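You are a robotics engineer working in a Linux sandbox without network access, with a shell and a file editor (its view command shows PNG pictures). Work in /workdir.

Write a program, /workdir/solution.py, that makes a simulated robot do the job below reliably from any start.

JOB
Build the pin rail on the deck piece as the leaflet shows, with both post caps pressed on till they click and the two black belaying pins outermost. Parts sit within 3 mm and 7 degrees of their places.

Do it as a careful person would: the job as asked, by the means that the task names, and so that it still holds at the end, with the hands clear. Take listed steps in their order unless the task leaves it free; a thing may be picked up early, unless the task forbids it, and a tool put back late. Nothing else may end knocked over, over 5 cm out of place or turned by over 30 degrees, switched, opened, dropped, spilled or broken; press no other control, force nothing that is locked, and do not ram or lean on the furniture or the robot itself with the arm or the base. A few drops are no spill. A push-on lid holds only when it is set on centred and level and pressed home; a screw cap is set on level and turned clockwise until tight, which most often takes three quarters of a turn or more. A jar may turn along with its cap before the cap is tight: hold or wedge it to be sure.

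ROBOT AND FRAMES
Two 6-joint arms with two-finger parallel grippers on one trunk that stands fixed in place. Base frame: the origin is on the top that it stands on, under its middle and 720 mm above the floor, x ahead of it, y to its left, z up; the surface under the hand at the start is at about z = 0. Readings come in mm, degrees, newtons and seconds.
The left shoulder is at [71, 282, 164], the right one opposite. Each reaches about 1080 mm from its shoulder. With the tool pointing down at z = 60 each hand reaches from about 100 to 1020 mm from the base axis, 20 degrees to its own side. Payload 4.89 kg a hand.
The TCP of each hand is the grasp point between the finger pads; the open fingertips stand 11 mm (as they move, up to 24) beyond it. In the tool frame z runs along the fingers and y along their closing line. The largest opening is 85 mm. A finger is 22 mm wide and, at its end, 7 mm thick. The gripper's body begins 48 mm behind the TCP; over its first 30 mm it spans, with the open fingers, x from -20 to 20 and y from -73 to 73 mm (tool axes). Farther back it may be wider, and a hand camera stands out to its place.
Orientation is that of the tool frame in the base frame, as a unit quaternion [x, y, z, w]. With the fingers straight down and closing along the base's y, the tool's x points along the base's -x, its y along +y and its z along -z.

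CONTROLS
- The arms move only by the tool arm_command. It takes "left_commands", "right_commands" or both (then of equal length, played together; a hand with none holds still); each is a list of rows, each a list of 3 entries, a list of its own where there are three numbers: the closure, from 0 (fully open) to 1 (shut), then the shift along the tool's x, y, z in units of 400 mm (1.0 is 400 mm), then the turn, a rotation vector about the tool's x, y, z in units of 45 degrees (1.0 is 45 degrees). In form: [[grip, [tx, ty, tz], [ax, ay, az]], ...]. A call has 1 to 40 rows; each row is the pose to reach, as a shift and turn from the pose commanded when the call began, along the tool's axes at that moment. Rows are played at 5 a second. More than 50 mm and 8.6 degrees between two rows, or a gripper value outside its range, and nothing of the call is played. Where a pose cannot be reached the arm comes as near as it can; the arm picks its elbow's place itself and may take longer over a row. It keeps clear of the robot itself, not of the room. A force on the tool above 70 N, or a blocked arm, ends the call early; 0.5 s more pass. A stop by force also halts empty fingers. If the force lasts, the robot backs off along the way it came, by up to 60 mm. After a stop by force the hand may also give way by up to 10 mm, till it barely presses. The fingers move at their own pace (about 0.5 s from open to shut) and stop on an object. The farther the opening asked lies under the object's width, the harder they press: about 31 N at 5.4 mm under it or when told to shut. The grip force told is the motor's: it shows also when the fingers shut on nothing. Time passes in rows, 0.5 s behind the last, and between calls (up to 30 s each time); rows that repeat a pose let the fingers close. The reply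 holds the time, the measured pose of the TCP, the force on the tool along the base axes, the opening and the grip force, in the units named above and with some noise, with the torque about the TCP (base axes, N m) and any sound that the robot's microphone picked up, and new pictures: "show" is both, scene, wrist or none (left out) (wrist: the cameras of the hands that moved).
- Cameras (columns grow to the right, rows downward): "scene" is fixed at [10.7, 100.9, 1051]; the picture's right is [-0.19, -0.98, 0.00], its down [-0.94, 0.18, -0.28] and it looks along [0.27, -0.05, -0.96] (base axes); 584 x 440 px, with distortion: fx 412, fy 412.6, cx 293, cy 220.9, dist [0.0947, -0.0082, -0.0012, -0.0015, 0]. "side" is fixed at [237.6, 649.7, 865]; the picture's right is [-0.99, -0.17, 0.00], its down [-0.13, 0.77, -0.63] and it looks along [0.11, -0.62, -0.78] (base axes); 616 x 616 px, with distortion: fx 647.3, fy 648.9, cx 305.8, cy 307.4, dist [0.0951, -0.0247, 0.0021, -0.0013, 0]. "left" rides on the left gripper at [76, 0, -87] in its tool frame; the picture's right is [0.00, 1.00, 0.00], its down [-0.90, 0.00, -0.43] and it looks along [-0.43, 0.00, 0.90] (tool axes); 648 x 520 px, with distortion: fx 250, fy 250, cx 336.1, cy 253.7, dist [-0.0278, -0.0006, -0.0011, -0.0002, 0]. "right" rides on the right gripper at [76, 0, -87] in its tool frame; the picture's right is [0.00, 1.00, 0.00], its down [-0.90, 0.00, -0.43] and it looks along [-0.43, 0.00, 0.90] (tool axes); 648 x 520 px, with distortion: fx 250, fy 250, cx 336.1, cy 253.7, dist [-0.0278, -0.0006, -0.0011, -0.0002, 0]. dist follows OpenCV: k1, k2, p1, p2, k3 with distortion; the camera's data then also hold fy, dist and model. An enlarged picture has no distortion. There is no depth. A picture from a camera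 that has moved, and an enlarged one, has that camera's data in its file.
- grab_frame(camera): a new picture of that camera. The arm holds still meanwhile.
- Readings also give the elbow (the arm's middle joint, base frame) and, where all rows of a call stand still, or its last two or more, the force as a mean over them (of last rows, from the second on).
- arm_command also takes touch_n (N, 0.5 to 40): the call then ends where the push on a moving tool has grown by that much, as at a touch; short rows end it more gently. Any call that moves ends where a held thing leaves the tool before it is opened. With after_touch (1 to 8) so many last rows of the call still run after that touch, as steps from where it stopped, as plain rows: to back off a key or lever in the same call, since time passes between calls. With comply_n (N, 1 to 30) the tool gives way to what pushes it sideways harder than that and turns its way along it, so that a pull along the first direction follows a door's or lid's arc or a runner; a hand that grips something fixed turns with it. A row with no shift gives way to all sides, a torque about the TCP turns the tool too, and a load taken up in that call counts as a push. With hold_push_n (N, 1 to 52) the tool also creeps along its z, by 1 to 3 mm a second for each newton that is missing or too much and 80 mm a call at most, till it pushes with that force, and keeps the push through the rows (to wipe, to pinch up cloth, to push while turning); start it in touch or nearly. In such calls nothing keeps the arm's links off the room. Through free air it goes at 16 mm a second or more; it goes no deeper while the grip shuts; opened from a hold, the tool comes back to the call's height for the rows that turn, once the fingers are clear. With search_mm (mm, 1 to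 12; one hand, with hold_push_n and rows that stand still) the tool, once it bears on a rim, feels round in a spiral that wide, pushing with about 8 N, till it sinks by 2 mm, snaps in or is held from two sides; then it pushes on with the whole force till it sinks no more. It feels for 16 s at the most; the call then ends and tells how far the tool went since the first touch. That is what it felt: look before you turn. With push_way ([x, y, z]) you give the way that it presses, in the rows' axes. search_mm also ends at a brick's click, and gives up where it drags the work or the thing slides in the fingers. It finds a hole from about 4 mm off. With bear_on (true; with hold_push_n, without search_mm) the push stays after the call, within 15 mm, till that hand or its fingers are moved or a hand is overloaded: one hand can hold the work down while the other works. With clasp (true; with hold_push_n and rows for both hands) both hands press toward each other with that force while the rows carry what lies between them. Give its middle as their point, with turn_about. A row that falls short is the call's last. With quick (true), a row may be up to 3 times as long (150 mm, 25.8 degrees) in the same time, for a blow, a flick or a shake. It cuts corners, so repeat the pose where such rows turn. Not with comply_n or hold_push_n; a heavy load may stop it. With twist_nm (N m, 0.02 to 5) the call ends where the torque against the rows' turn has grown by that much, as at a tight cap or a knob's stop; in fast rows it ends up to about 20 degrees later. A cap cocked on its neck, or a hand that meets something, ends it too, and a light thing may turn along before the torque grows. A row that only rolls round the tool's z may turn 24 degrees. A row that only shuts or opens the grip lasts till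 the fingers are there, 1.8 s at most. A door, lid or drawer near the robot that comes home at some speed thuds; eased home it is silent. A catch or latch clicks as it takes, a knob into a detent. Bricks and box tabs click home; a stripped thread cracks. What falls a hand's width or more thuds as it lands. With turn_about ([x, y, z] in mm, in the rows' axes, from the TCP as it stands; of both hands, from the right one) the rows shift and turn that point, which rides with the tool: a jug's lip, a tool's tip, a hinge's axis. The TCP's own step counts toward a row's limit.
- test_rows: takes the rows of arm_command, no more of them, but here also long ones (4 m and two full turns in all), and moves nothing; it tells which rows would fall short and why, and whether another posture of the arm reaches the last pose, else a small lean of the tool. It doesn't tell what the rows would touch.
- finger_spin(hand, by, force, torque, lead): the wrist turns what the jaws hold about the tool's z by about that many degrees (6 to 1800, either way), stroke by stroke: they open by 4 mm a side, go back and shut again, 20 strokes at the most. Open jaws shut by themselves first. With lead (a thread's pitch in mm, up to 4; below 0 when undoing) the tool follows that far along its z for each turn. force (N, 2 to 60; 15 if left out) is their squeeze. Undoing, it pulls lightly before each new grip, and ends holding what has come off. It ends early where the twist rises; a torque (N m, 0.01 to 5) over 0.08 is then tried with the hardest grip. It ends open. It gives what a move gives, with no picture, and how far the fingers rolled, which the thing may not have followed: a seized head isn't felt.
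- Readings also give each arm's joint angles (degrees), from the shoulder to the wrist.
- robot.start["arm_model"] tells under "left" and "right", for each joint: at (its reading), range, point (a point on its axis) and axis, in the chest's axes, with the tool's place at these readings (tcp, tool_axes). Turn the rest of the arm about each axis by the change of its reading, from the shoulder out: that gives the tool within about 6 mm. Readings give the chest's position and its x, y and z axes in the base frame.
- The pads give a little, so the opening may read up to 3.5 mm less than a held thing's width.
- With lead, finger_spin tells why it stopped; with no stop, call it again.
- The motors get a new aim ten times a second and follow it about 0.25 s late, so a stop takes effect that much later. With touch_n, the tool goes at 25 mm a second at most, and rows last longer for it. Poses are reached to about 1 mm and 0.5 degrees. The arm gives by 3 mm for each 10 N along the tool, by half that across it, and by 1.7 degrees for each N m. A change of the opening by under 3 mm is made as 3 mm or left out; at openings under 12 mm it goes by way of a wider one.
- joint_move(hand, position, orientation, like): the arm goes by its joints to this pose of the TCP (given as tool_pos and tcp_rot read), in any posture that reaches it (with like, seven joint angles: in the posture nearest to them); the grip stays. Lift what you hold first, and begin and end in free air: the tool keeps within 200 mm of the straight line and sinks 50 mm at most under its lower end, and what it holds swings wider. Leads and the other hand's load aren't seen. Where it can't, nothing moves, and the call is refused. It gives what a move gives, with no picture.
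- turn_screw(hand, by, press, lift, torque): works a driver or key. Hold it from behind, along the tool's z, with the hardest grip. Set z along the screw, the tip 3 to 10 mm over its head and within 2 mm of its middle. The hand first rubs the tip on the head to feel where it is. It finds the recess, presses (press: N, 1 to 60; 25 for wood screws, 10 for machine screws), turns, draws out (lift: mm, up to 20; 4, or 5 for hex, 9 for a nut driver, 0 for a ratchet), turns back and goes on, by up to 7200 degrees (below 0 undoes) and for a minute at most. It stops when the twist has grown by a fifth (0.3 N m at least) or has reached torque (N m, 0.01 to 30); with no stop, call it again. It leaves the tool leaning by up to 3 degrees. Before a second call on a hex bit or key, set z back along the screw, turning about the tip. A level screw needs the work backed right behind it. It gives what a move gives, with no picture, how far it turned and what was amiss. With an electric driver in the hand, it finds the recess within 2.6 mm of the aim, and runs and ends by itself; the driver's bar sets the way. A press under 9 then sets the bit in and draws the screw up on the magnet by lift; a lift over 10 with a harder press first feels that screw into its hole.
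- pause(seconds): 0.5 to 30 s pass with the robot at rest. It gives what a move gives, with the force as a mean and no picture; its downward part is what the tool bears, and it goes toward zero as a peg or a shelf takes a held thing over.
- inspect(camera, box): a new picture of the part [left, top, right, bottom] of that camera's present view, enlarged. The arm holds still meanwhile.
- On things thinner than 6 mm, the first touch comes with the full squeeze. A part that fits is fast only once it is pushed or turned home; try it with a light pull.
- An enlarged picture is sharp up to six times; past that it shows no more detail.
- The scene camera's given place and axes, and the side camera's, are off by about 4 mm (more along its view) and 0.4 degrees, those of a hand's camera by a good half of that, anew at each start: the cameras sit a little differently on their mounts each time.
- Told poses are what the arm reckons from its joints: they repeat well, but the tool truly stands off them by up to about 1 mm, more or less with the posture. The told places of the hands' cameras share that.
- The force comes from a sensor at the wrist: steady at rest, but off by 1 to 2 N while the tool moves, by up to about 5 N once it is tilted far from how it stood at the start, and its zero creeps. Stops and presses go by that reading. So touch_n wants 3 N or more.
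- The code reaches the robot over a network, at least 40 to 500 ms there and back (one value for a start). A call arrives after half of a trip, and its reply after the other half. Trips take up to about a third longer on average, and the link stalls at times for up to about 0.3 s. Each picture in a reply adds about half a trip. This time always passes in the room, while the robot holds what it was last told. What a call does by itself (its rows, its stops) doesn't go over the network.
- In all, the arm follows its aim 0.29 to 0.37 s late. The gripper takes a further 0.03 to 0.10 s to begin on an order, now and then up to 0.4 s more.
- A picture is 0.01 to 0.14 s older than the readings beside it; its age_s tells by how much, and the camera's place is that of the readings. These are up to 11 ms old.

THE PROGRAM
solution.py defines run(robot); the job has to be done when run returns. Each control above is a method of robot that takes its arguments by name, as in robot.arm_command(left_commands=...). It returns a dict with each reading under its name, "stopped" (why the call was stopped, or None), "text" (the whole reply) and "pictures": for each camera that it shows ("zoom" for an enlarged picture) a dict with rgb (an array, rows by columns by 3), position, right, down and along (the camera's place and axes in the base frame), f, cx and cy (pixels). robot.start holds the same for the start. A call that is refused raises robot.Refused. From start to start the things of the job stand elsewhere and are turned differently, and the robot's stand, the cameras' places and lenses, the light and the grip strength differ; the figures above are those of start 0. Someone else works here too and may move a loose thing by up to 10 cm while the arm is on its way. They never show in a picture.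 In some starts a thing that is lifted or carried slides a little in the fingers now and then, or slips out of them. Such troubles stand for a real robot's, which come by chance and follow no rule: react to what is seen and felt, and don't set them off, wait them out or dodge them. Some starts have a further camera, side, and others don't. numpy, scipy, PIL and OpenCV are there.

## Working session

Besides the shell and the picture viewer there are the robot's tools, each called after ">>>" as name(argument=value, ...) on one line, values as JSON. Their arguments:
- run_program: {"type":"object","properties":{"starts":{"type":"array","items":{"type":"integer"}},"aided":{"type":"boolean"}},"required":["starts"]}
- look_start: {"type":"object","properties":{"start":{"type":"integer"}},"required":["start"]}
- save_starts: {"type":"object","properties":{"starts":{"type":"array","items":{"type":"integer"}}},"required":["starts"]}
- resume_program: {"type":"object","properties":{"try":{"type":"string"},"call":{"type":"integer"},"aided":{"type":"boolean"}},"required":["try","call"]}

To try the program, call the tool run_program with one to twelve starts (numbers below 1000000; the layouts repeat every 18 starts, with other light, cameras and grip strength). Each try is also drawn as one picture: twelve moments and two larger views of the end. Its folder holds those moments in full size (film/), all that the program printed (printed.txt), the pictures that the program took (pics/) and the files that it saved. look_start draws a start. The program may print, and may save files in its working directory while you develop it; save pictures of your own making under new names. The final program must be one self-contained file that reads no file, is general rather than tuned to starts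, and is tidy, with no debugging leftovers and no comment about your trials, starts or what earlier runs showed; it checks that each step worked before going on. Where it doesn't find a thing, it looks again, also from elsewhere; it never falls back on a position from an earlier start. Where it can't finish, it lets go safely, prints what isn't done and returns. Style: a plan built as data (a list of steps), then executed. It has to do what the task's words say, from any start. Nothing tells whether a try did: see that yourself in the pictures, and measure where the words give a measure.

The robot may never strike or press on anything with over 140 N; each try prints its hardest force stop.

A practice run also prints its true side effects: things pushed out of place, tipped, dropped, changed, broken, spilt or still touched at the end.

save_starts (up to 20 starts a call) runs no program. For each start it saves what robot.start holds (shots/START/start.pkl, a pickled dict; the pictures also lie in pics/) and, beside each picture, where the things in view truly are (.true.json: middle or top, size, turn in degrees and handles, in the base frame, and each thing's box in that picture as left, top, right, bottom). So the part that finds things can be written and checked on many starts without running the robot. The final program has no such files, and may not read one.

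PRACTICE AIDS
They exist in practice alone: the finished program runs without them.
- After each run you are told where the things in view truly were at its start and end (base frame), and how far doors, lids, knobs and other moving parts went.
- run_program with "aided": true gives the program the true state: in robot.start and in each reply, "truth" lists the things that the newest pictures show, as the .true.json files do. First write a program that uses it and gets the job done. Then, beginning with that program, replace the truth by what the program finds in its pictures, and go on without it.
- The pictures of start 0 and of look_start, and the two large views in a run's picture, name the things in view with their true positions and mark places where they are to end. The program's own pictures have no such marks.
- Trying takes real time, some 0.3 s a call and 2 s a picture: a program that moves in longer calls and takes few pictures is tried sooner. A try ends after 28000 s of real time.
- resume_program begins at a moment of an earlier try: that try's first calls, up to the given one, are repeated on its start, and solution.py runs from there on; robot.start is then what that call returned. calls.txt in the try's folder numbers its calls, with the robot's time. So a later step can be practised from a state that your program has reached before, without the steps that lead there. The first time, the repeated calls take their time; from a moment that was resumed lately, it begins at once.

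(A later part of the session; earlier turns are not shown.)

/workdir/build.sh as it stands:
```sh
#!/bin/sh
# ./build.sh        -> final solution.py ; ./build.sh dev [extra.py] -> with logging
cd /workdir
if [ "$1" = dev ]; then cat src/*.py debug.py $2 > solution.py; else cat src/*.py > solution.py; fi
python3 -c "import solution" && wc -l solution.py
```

```bash
cd /workdir && cat src/g_job.py; cat debug.py | head -100
```

```text
# ---------------------------------------------------------------- building

PECKS = ((0, 0), (0, 0), (0, 0.8), (0.7, -0.4), (-0.7, -0.4))
# A fit or a plan that breaks down on odd numbers is a setback like any other.
SETBACKS = (Trouble, ValueError, cv2.error)

Step = namedtuple("Step", "stage name action seat")


def misfit(part, pose):
    """How far a part's ends are from their places at a pose: sideways, and upward."""
    errors = min((carry(part.pose, part.ends) - carry(pose @ turn(x=flip), part.ends)
                  for flip in part.kind.flips), key=norm)
    return norm(errors[:, :2], axis=1).max(), errors[:, 2].max()


def aligns(view, bodies, freedom):
    """Moves a view's camera so that bodies lie on their edges, and tells whether that worked."""
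    before = view.pose
    worked = fit([(view, body) for body in bodies], {view: freedom}) > FOUND
    if not worked:
        view.pose = before
    return worked


def shows_at(view, part, pose, tolerance):
    """Whether a view shows a part at a pose, and no higher than a tolerance over it."""
    known, part.pose = part.pose, pose
    sureness = match([view], part, Freedom(shift(*part.centre), 0.5, 0.5, 3, 0.7, 0.7, 0.5))
    sideways, height = misfit(part, pose)
    part.pose = known
    return sureness > FOUND and sideways < 2.5 and height < tolerance


class Builder:
    """Carries out the steps of the plan on a bench."""

    def __init__(self, bench):
        self.bench, self.planner = bench, Planner(bench)
        self.done = {}

    @property
    def built(self):
        return [self.bench.deck, *dict.fromkeys(self.done.values())]

    @property
    def firm(self):
        return [body for body in self.built if not body.kind or body.kind.spins is not ROUND]

    def loose_parts(self, kind):
        return [part for part in self.bench.parts if part.kind is kind and part not in self.built]

    def lose(self, part, why):
        self.bench.forget(part)
        self.done = {name: other for name, other in self.done.items() if other is not part}
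        return Trouble(f"the {part.kind.name} {why}")

    # Measuring

    def slide_build(self, move, share=1.0):
        """Moves the deck and all on it along the board, by a share of a move."""
        frame = self.bench.deck.pose
        change = inv(frame) @ move @ frame
        step = share * np.r_[change[:2, 3], 0, 0, 0, turn_of(change)[2]]
        for body in self.built:
            body.pose = nudged(body.pose, frame, step)

    def find_deck(self):
        """Looks whether the deck has been moved with all that is on it, and takes note of it."""
        deck, steps = self.bench.deck, np.linspace(-1, 1, 15)
        view, known = self.bench.view_of(deck.centre + circle(220, 40)), deck.pose
        view.blockers = [body for body in view.blockers if body not in self.built]
        searches = [Search([view], body) for body in self.firm]
        view.blockers += self.built
        for far, yaws in ((105, range(-32, 33, 8)), (14, range(-6, 7, 2))):
            moves = [nudged(np.eye(4), deck.pose, (x, y, 0, 0, 0, yaw))
                     for x, y, yaw in product(far * steps, far * steps, yaws)]
            self.slide_build(max(moves, key=lambda move: sum(
                search.overlap(move @ search.body.pose) for search in searches)))
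        free = dict.fromkeys(self.built, Freedom(deck.pose, 5, 5, 0.01, 0.001, 0.001, 3))
        if fit([(view, body) for body in self.firm], free, (8, 6) + WIDE) < 0.7:
            self.slide_build(known @ inv(deck.pose))

    def sight(self, view, seat):
        """A seat's pose as a view has it, or None: from all that is firm round it, then its rim."""
        start, on_deck = view.pose, seat.base is self.bench.deck
        marks = self.firm if on_deck else self.bench.holders(seat.kind)
        rim = [body for body in marks if body.meets(seat.part, 3)] or marks
        frame = raised(placed(np.eye(4), seat.pose[:3, 3]), seat.entry)
        if not aligns(view, marks, Freedom(frame, 2, 2, 0.7, 0.15, 0.15, 0.4)):
            return None
        aligns(view, rim, Freedom(frame, 0.5, 0.5, 0.01, 0.01, 0.01, 0.1))
        move, view.pose = start @ inv(view.pose), start
        seen = move @ seat.pose
        if on_deck:
            self.slide_build(move, 0.5)
        return seen

    def measure(self, arm, seat, doubtful):
        """Finds how the held part sits in the fingers; returns the seat as this hand sees it.

        A hand's own camera can hardly tell how far off the part is, so in doubt the other helps.
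        """
        part = arm.load
        points = seat.framing(part)
        view = self.bench.look(arm, points)
        expected = part.pose = arm.pose @ arm.hold
        sureness = find_held([view], part, arm.pose)
        seen = self.sight(view, seat)
        leaning = part.kind is not RAIL and lean_of(arm.pose) > 10
        if doubtful or leaning or sureness < SURE or norm(misfit(part, expected)) > 2.5:
            with suppress(NoWay):
                other = self.bench.view_of(swept(points, box(*3 * [(-15, 15)])), part)
                if seen is not None and (also := self.sight(other, seat)) is not None:
                    other.pose = seen @ inv(also) @ other.pose
                part.pose = expected
                sureness = find_held([view, other], part, arm.pose)
        if sureness < FOUND:
            raise Trouble(f"the {part.kind.name} is not to be made out in the fingers")
        arm.hold = inv(arm.pose) @ part.pose
        return seen

    def is_seated(self, part, seat, tolerance, view=None):
        """Whether a part is in its seat; where a view leaves doubt, it is looked at again."""
        part.pose = seat.pose
        view = view or self.bench.look(self.bench.arm, seat.framing(part))
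        for looks_left in (2, 1, 0):
            seen = self.sight(view, seat)
            if seen is None:
                self.find_deck()
            part.pose = seat.pose
            if seen is not None and shows_at(view, part, seen, tolerance):
                return True
            if looks_left:
                view = self.bench.view_of(seat.framing(part), part)
        return False

    # Handling

    def confirm(self, arm, part):
        """Sees that a part is still where it was, and takes its place from this hand's camera."""
        view, known = self.bench.look(arm, swept(part.extent, square(15, 0))), part.at(part.pose)
        if track([view], part, Freedom(shift(*part.centre), 4, 4, 0.7, 0.7, 0.7, 3)) > FOUND:
            gone = norm(part.centre - known.centre) > 6
            self.bench.rest(part)
        else:
            part.pose = known.pose
            gone = filled([view], part) < 0.5 and view.shows(part.points, part).mean() > 0.3
        if gone:
            raise self.lose(part, "is not to be seen where it was")

    def pick(self, grasp):
        arm, part, grip, opening, back = grasp
        self.planner.tried.append(part.pose @ grip)
        self.bench.travel(arm, shift(*60 * back) @ part.pose @ grip, opening)
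        self.confirm(arm, part)
        pose = part.pose @ grip
        if not hand_fits(pose, opening, -0.5, self.bench.obstacles(arm, part)):
            raise NoWay(f"seen closely, the {part.kind.name} leaves the fingers no room")
        arm.move(shift(*55 * back) @ pose)
        arm.move(shift(*6 * back) @ pose, 5, touch_n=5)
        if apart(arm.pose, pose)[0] < 9:
            arm.move(pose, 2.5, touch_n=4)
        arrived = apart(arm.pose, pose)[0] < 3
        if arrived:
            arm.grip(0)
        if arrived and 3 < arm.gap < span(part, grip) + 3:
            hold = inv(arm.pose) @ part.pose
            arm.load, arm.hold = part, shift(y=-(hold @ grip)[1, 3]) @ hold
        else:
            arm.grip(opening)
        arm.move(shift(*LIFT * back) @ pose, 10)
        if not arm.load:
            raise self.lose(part, "was not between the fingers" if arrived
                            else "was not reached, as the fingers touched something")

    def hover(self, arm, goals):
        """Carries the held part over one of these goals; returns it and the part's pose there."""
        for goal, pose in self.planner.reachable_endings(arm, arm.load, inv(arm.hold), goals):
            above = raised(pose @ inv(arm.hold), goal.entry + HOVER)
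            with suppress(NoWay):
                if stride(arm.pose, above) > 40:
                    self.bench.travel(arm, above, 0)
                elif stride(arm.pose, above) > 5:
                    arm.move(above, 10)
                self.bench.arm = arm
                return goal, pose
        raise NoWay(f"the hand has no room for the {arm.load.kind.name} as it is held")

    def lower(self, arm, pose, entry):
        """Lowers the held part till it bears, jiggling it; tells if it came down to a pose."""
        goal, height = pose @ inv(arm.hold), entry + 3
        arm.settle(raised(goal, height), arm.load.extent)
        for peck, (x, y) in enumerate(PECKS):
            jiggle = np.roll(circle(0.5, 0, 4), peck, 0)
            poses = [shift(*jiggle[k % 4] * (z > 1.5) + (x, y, z)) @ goal
                     for k, z in enumerate(np.arange(height, -9, -1.2))]
            arm.play(poses, touch_n=arm.load.kind.push)
            height = misfit(arm.load, pose)[1] + 1.5
            if height < 4.5:
                return True
        return False

    def is_home(self, arm, seat, seen):
        """Whether the held part shows in its seat; if it bends the seat aside, the hand yields."""
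        view = self.bench.look(arm, seat.framing(arm.load))
        pushed = self.sight(view, seat)
        if not shows_at(view, arm.load, seen if pushed is None else pushed, 3):
            return False
        if pushed is not None and norm(relief := (seen - pushed)[:2, 3]) > 1:
            arm.move(shift(*relief) @ arm.aim)
        return True

    def insert(self, arm, seat):
        """Brings the held part from over a seat into it, measuring anew before each try."""
        part = arm.load
        for attempt in range(5):
            seen, start = self.measure(arm, seat, doubtful=attempt > 0), arm.pose
            if seen is None:
                self.find_deck()
            _, pose = self.hover(arm, [seat])
            if seen is None or stride(arm.pose, start) > 40:
                continue
            pose = seen @ inv(seat.pose) @ pose
            if self.lower(arm, pose, seat.entry) and self.is_home(arm, seat, seen):
                return
            arm.move(raised(arm.aim, seat.entry + HOVER - misfit(part, pose)[1]), 5)
        raise Trouble(f"the {part.kind.name} does not go into its seat")

    def release(self, arm):
        part, arm.load = arm.load, None
        arm.grip(max(round(arm.gap), span(part, inv(arm.hold))) + LET_GO)
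        arm.move(shift(*50 * upward(arm.aim)) @ arm.aim, 12)

    def put_down(self, arm, depth):
        """Lowers the held part till it touches, and lets it go."""
        arm.move(raised(arm.aim, -depth), 3, touch_n=4)
        self.bench.forget(arm.load)
        self.release(arm)

    def deliver(self, arm, goals):
        """Leaves the held part at one of these goals."""
        part, (goal, _) = arm.load, self.hover(arm, goals)
        if isinstance(goal, Place):
            self.put_down(arm, goal.entry + HOVER + 30)
            return
        self.insert(arm, goal)
        self.release(arm)
        if not self.is_seated(part, goal, 2.0):
            raise self.lose(part, "does not sit in its seat")

    def free_hand(self, arm):
        """After trouble: a part that is still held is put down, and the hand draws back."""
        ways = (lambda: arm.grip(0),
                lambda: self.deliver(arm, self.planner.stands(arm.load)),
                lambda: self.deliver(arm, self.planner.places(arm.load)[:24]),
                lambda: self.put_down(arm, arm.pose[2, 3]))
        for way in ways:
            if arm.load:
                with suppress(*SETBACKS):
                    way()
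            if arm.load and arm.gap < 2.5:
                self.bench.forget(arm.load)
                arm.load = None
        things = self.bench.obstacles(arm, arm.load, as_they_stand=True)
        with suppress(Trouble):
            if not any(arm.passage(things).climbs(arm.aim)):
                arm.move(arm.aim @ shift(z=-40), 5, touch_n=6)
            self.bench.park(arm)

    # The actions that steps name

    def mount(self, seat):
        """Takes a loose part, by way of a handier place if need be, and sets it into a seat."""
        name = seat.kind.name
        for _ in range(4):
            if self.bench.hints or not self.loose_parts(seat.kind):
                self.bench.survey()
            parts = self.loose_parts(seat.kind)
            if not parts:
                raise Trouble(f"no loose {name} is to be seen")
            for part in parts:
                if norm(misfit(part, seat.pose)) < 4:
                    if self.is_seated(part, seat, 2.0):
                        return part
                    raise self.lose(part, "does not sit in its seat")
            move = self.planner.next_move(parts, seat)
            if move is None:
                raise self.lose(parts[0], "lies where no hand can take it")
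            grasp, goal = move
            self.pick(grasp)
            self.deliver(grasp.arm, [goal])
            if goal is seat:
                return grasp.part
        raise Trouble(f"the {name} does not come to lie handily")

    def press(self, seat):
        """Presses a cap home with the shut fingertips, harder each time, till it clicks."""
        bench = self.bench
        cap = min((part for part in self.built if part.kind is CAP),
                  key=lambda part: misfit(part, seat.pose))
        touches = [shift(z=CAP_HEIGHT + fingertip(0)) @ turn(z=yaw) @ DOWN for yaw in (0, 90, -90)]
        for arm, touch in cheapest_first((bench.effort(arm, seat.pose @ touch), arm, touch)
                                         for arm, touch in product(bench.arms, touches)):
            pose = seat.pose @ touch
            if (arm.linkage.fits(pose, 0, 1, bench.obstacles(arm, cap))
                    and bench.take_turn(arm).reaches(pose)):
                break
        else:
            raise Trouble("no hand has room to press the cap")
        bench.travel(arm, raised(pose, 45), 40)
        if not self.is_seated(cap, seat, 4.5):
            raise self.lose(cap, "does not sit on its post")
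        pose = seat.pose @ touch
        bench.travel(arm, raised(pose, 25), 0)
        arm.move(raised(pose, 8), 10)
        arm.move(raised(pose, -2), 2, touch_n=4)
        arm.clicks = 0
        for force in (30, 42, 52):
            arm.play([arm.aim] * 10, hold_push_n=force)
            if arm.clicks:
                break
        arm.move(raised(arm.aim, 40), 10)
        bench.travel(arm, raised(pose, 45), 40)
        if not self.is_seated(cap, seat, 2.0 if arm.clicks else 1.0):
            raise Trouble("the cap has not clicked home")
        return cap

    # Carrying out

    def is_due(self, step, plan):
        """Whether a step is still open while all earlier stages are done."""
        return step.name not in self.done and all(
            other.name in self.done for other in plan if other.stage < step.stage)

    def attempt(self, step, number):
        try:
            if number > 1:
                self.find_deck()
            part = step.action(self, step.seat)
        except SETBACKS as trouble:
            print(f"Trouble with '{step.name}': {trouble}")
            for arm in sorted(self.bench.arms, key=lambda arm: bool(arm.load)):
                self.free_hand(arm)
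        else:
            self.done[step.name] = part
            self.planner.tried.clear()
            self.bench.looks.clear()
            print(f"Done: {step.name}")

    def review(self, plan):
        """Looks over the whole build; steps whose part is not in its seat are open again."""
        view = self.bench.view_of(np.vstack([body.extent for body in self.built]))
        for step in plan:
            part = self.done.get(step.name)
            if part and not self.is_seated(part, step.seat, 3.0, view):
                print(f"Trouble with '{step.name}': {self.lose(part, 'has left its seat')}")

    def carry_out(self, plan, rounds=3, tries=5):
        for _ in range(rounds):
            for step, number in product(plan, range(tries)):
                if self.is_due(step, plan):
                    self.attempt(step, number)
            self.review(plan)
            if len(self.done) == len(plan):
                return


def make_plan(deck):
    """The leaflet's stages in their order; each seat is a pose on the top of the deck."""
    mount, press = Builder.mount, Builder.press
    sides = list(zip(("right", "left"), MORTISES))
    pins = [BLACK_PIN] + 4 * [WOODEN_PIN] + [BLACK_PIN]
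    return [
        *(Step(1, f"set the {side} post", mount, Seat(POST, deck, shift(0, y, -15), entry=15))
          for side, y in sides),
        Step(2, "lay the rail", mount,
             Seat(RAIL, deck, shift(z=72) @ turn(z=90) @ turn(y=90), entry=22, most_lean=50)),
        *(Step(3, f"set the {side} cap", mount,
               Seat(CAP, deck, shift(0, y, 81), entry=6, most_lean=25)) for side, y in sides),
        *(Step(4, f"press the {side} cap", press, Seat(CAP, deck, shift(0, y, 79), entry=8))
          for side, y in sides),
        *(Step(5, f"set a {kind.name} in hole {number}", mount,
               Seat(kind, deck, shift(0, y, 47), entry=32, most_lean=25))
          for number, (kind, y) in enumerate(zip(pins, PIN_HOLES), 1)),
    ]


def run(robot):
    bench = Bench(robot)
    plan, builder = make_plan(bench.deck), Builder(bench)
    try:
        bench.begin([step.seat.kind for step in plan if step.action is Builder.mount])
        builder.carry_out(plan)
    except SETBACKS as trouble:
        print(f"Stopping: {trouble}")
    for arm in bench.arms:
        with suppress(Trouble):
            bench.park(arm)
    undone = [step.name for step in plan if step.name not in builder.done]
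    print("Not done: " + ", ".join(undone) if undone else "The pin rail is built.")


# ======== development only: logging, overlays, replies
import pickle as _pk, time as _time, traceback as _tb, sys as _sys
np.set_printoptions(precision=2, suppress=True, linewidth=200)
_LOG=[]; _REC=[]; _N=[0,0]; _TRUTH=[None]; _CLOCK=[0]; _OUT=['']; _SAMPLES=[]
def _log(*a): _LOG.append(f'[{_N[0]} {_CLOCK[0]:.0f}s] '+' '.join(str(x) for x in a))
def _P(p): return f'{p[:3,3].round(1)} z{p[:3,2].round(2)} x{p[:3,0].round(2)}'
class _Proxy:
    def __init__(s,r): s.r=r; s.start=dict(r.start); s.Refused=r.Refused; _REC.append(s.strip(s.start))
    def strip(s,r):
        r=dict(r)
        if r.get('pictures'): r['pictures']={k:{**p,'rgb':None} for k,p in r['pictures'].items()}
        return r
    def __getattr__(s,n):
        def f(**k):
            try: r=getattr(s.r,n)(**k)
            except s.Refused as e: _N[0]+=1; _REC.append(str(e)); _log('REFUSED',n,e); raise
            _N[0]+=1; _REC.append(s.strip(r)); _CLOCK[0]=r.get('clock',_CLOCK[0])
            if r.get('truth'): _TRUTH[0]=r['truth']
            if n=='arm_command':
                h='left' if 'left_commands' in k else 'right'
                extra=[l for l in r['text'].splitlines() if not l.startswith(('left_','right_','clock','chest','left joints','right joints','stopped in','stops so far','hardest'))]
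                _log('   cmd',h,len(k[h+'_commands']),{a:b for a,b in k.items() if 'commands' not in a} or '',r[h+'_tool_pos'],'F',r[h+'_force'],'gap',r[h+'_finger_gap'],*extra,(r['stopped'] or '')[:70])
            elif n=='test_rows' and 'every' not in r['text']: _log('   test',r['text'][:170])
            return r
        return f
def _overlay(view,bodies,tag):
    im=np.uint8(255*(np.clip(view.rgb,0,255)/255)**.75)[...,::-1].copy()
    for b in bodies:
        for s in b.solids:
            if not s.colour: continue
            p,o,d=find_edges(view,b,s,0.5)
            if not len(p): continue
            for q,e,t in zip(view.pixels(p),d,2.5*np.hypot(.12,.5*view.grain(p))):
                cv2.circle(im,(int(q[0]*16),int(q[1]*16)),16,(0,255,0) if abs(e)<t else (255,0,255),-1,cv2.LINE_AA,4)
    _N[1]+=1; cv2.putText(im,f'{view.n} {tag}',(5,20),0,.6,(0,255,255),2); cv2.imwrite(f'{_OUT[0]}o{_N[1]:03d}_{view.n}_{tag.split()[0]}.jpg',im)
    _SAMPLES.append((view.n,tag,view.pose,view.tan,[(b.kind.name if b.kind else b.solids[0].colour,b.pose) for b in bodies],view.hand,view.state))
def _wrap(owner,name,after):
    old=owner[name] if isinstance(owner,dict) else getattr(owner,name)
    def new(*a,**k):
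        t=_time.process_time(); r=old(*a,**k); after(r,_time.process_time()-t,*a,**k); return r
    owner.__setitem__(name,new) if isinstance(owner,dict) else setattr(owner,name,new)
_Q=[0,0]
def _true(part):
    c=[np.array(t['centre']) for t in _TRUTH[0] or [] if 'centre' in t]
    return 'err '+str(min((part.centre-x for x in c),key=norm).round(1)) if c else ''
def _look(v,t,b,arm,pts): v.n=_N[0]; v.hand=(arm.pose,arm.gap); v.state=([x.pose for x in b.fixtures],[(p.kind.name,p.pose) for p in b.parts]); b.views=getattr(b,'views',[])[-3:]+[v]
_wrap(Bench,'look',_look)
_wrap(globals(),'fit',lambda r,t,*a:_Q.__setitem__(0,r))
_wrap(globals(),'match',lambda r,t,*a:_Q.__setitem__(1,r))
def _cal(r,t,b,arm):
    _log('calibrated',arm.name,f'{_Q[0]:.2f}',arm.mount[:3,3],turn_of(arm.mount),'deck',b.deck.pose[:3,3],turn_of(b.deck.pose),'leaflet',b.leaflet.pose[:2,3],arm.tan)
    _overlay(b.views[-2],[b.deck],'caldeck'); _overlay(b.views[-1],[Body(pads(arm.gap),arm.pose)],'calpads')
_wrap(Bench,'calibrate',_cal)
def _hold(r,t,b,views):
    _log('holders',[p.kind.name for p in b.parts])
    for v in views:
        _overlay(v,b.parts,'survey')
        for k in b.missing(): _log('  blobs',v.n,k.name,[(round(float(x.likeness),2),x.spot.round().tolist()) for x in b.leads([v],k)])
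_wrap(Bench,'check_holders',_hold)
_wrap(Bench,'face',lambda r,t,b,pts,*a:_log('face',r.name,f'{t:.1f}s',middle_of(pts).round(),'from',(r.pose@r.camera)[:3,3].round(),'lean',round(lean_of(r.pose))))
def _loc(r,t,views,kind,near):
    q=match(views,r.at(r.pose),Freedom(r.pose,.1,.1,.1,.1,.1,.1),FINE) if r else 0
    _log('locate',kind.name,near.round(),f'{t:.1f}s',r and f'{r.centre.round(1)} {_P(r.pose)} q {q:.2f} fill {filled(views,r):.2f} {_true(r)}')
    for v in views: _overlay(v,[r] if r else [],f'locate {kind.name} {q:.2f}')
_wrap(globals(),'locate',_loc)
def _trk(r,t,vs,b,f,ranges=()):
    name=b.kind.name if b.kind else 'deck'; tag=('held' if len(vs)==1 else 'held2') if ranges else 'track'; h=inv(vs[0].hand[0])@b.pose
    _log(tag,name,f'{t:.1f}s q {r:.2f} fill {filled(vs,b):.2f}',b.centre.round(1),_true(b),'inhand',h[:3,3],np.degrees(h[:3,2]))
    for v in vs: _overlay(v,[b],f'{tag} {name} {r:.2f}')
_wrap(globals(),'track',_trk)
_fit=fit
def fit(sights,free,*a):
    fr=_sys._getframe(1); v=sights[0][0]; before=v.pose; r=_fit(sights,free,*a)
    if fr.f_code.co_name=='find_deck': _log(f'deck q {r:.2f}',_P(sights[0][1].pose)); _overlay(v,[b for _,b in sights],f'deck {r:.2f}')
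    if fr.f_code.co_name=='aligns':
        f=list(free.values())[0]; C=inv(f.frame)@before@inv(v.pose)@f.frame; first=f.spread[0]>1
        _log('sight' if first else '  rim',f'q {r:.2f}',C[:3,3],turn_of(C))
        if first: _overlay(v,[b for _,b in sights],f'sight {r:.2f}')
    return r
def _mf(r,t,part,seat):
    who=_sys._getframe(2).f_code.co_name
    if who in('measure','shows_at','lower'): _log('misfit',who,part.kind.name,np.round(r,2),f'q {_Q[1]:.2f}')
    if who=='shows_at': _overlay(_sys._getframe(2).f_locals['view'],[part],f'seated {part.kind.name} {_Q[1]:.2f}')
_wrap(globals(),'misfit',_mf)
def _G(r): return f'{r.arm.name} tool {_P(r.part.pose@r.grip)} grip {_P(r.grip)} {span(r.part,r.grip)} {r.opening} back {r.back}'
_wrap(Planner,'next_move',lambda r,t,s,parts,seat:_log('MOVE',seat.kind.name,f'{t:.1f}s',r and ('SEAT' if r[1] is seat else type(r[1]).__name__+' '+_P(r[1].pose))+' '+_G(r[0])))
_wrap(Builder,'hover',lambda r,t,s,arm,goals:_log('hover',f'{t:.1f}s',_P(arm.pose),'lean',round(lean_of(arm.pose))))
_print=print
def print(*a):
    _log('>>>',*a)
    if not str(a[0]).startswith('Done'): _print(*a)
_run=run
def run(robot):
    t=_time.process_time()
    try: _run(_Proxy(robot))
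    except BaseException: _log(_tb.format_exc()); _print(_tb.format_exc()[-900:])
    finally:
        _log('cpu',_time.process_time()-t)
```

```bash
cd /workdir && mkdir -p tmp/src_v3e && cp src/* tmp/src_v3e/ 2>/dev/null; ./build.sh dev x_both.py && ls runs | tail -15
```

```text
2086 solution.py
020_start48
020_start49
020_start53
025_start48
025_start53
025_start54
025_start55
025_start56
025_start57
025_start58
025_start59
025_start60
025_start61
025_start62
025_start63
```

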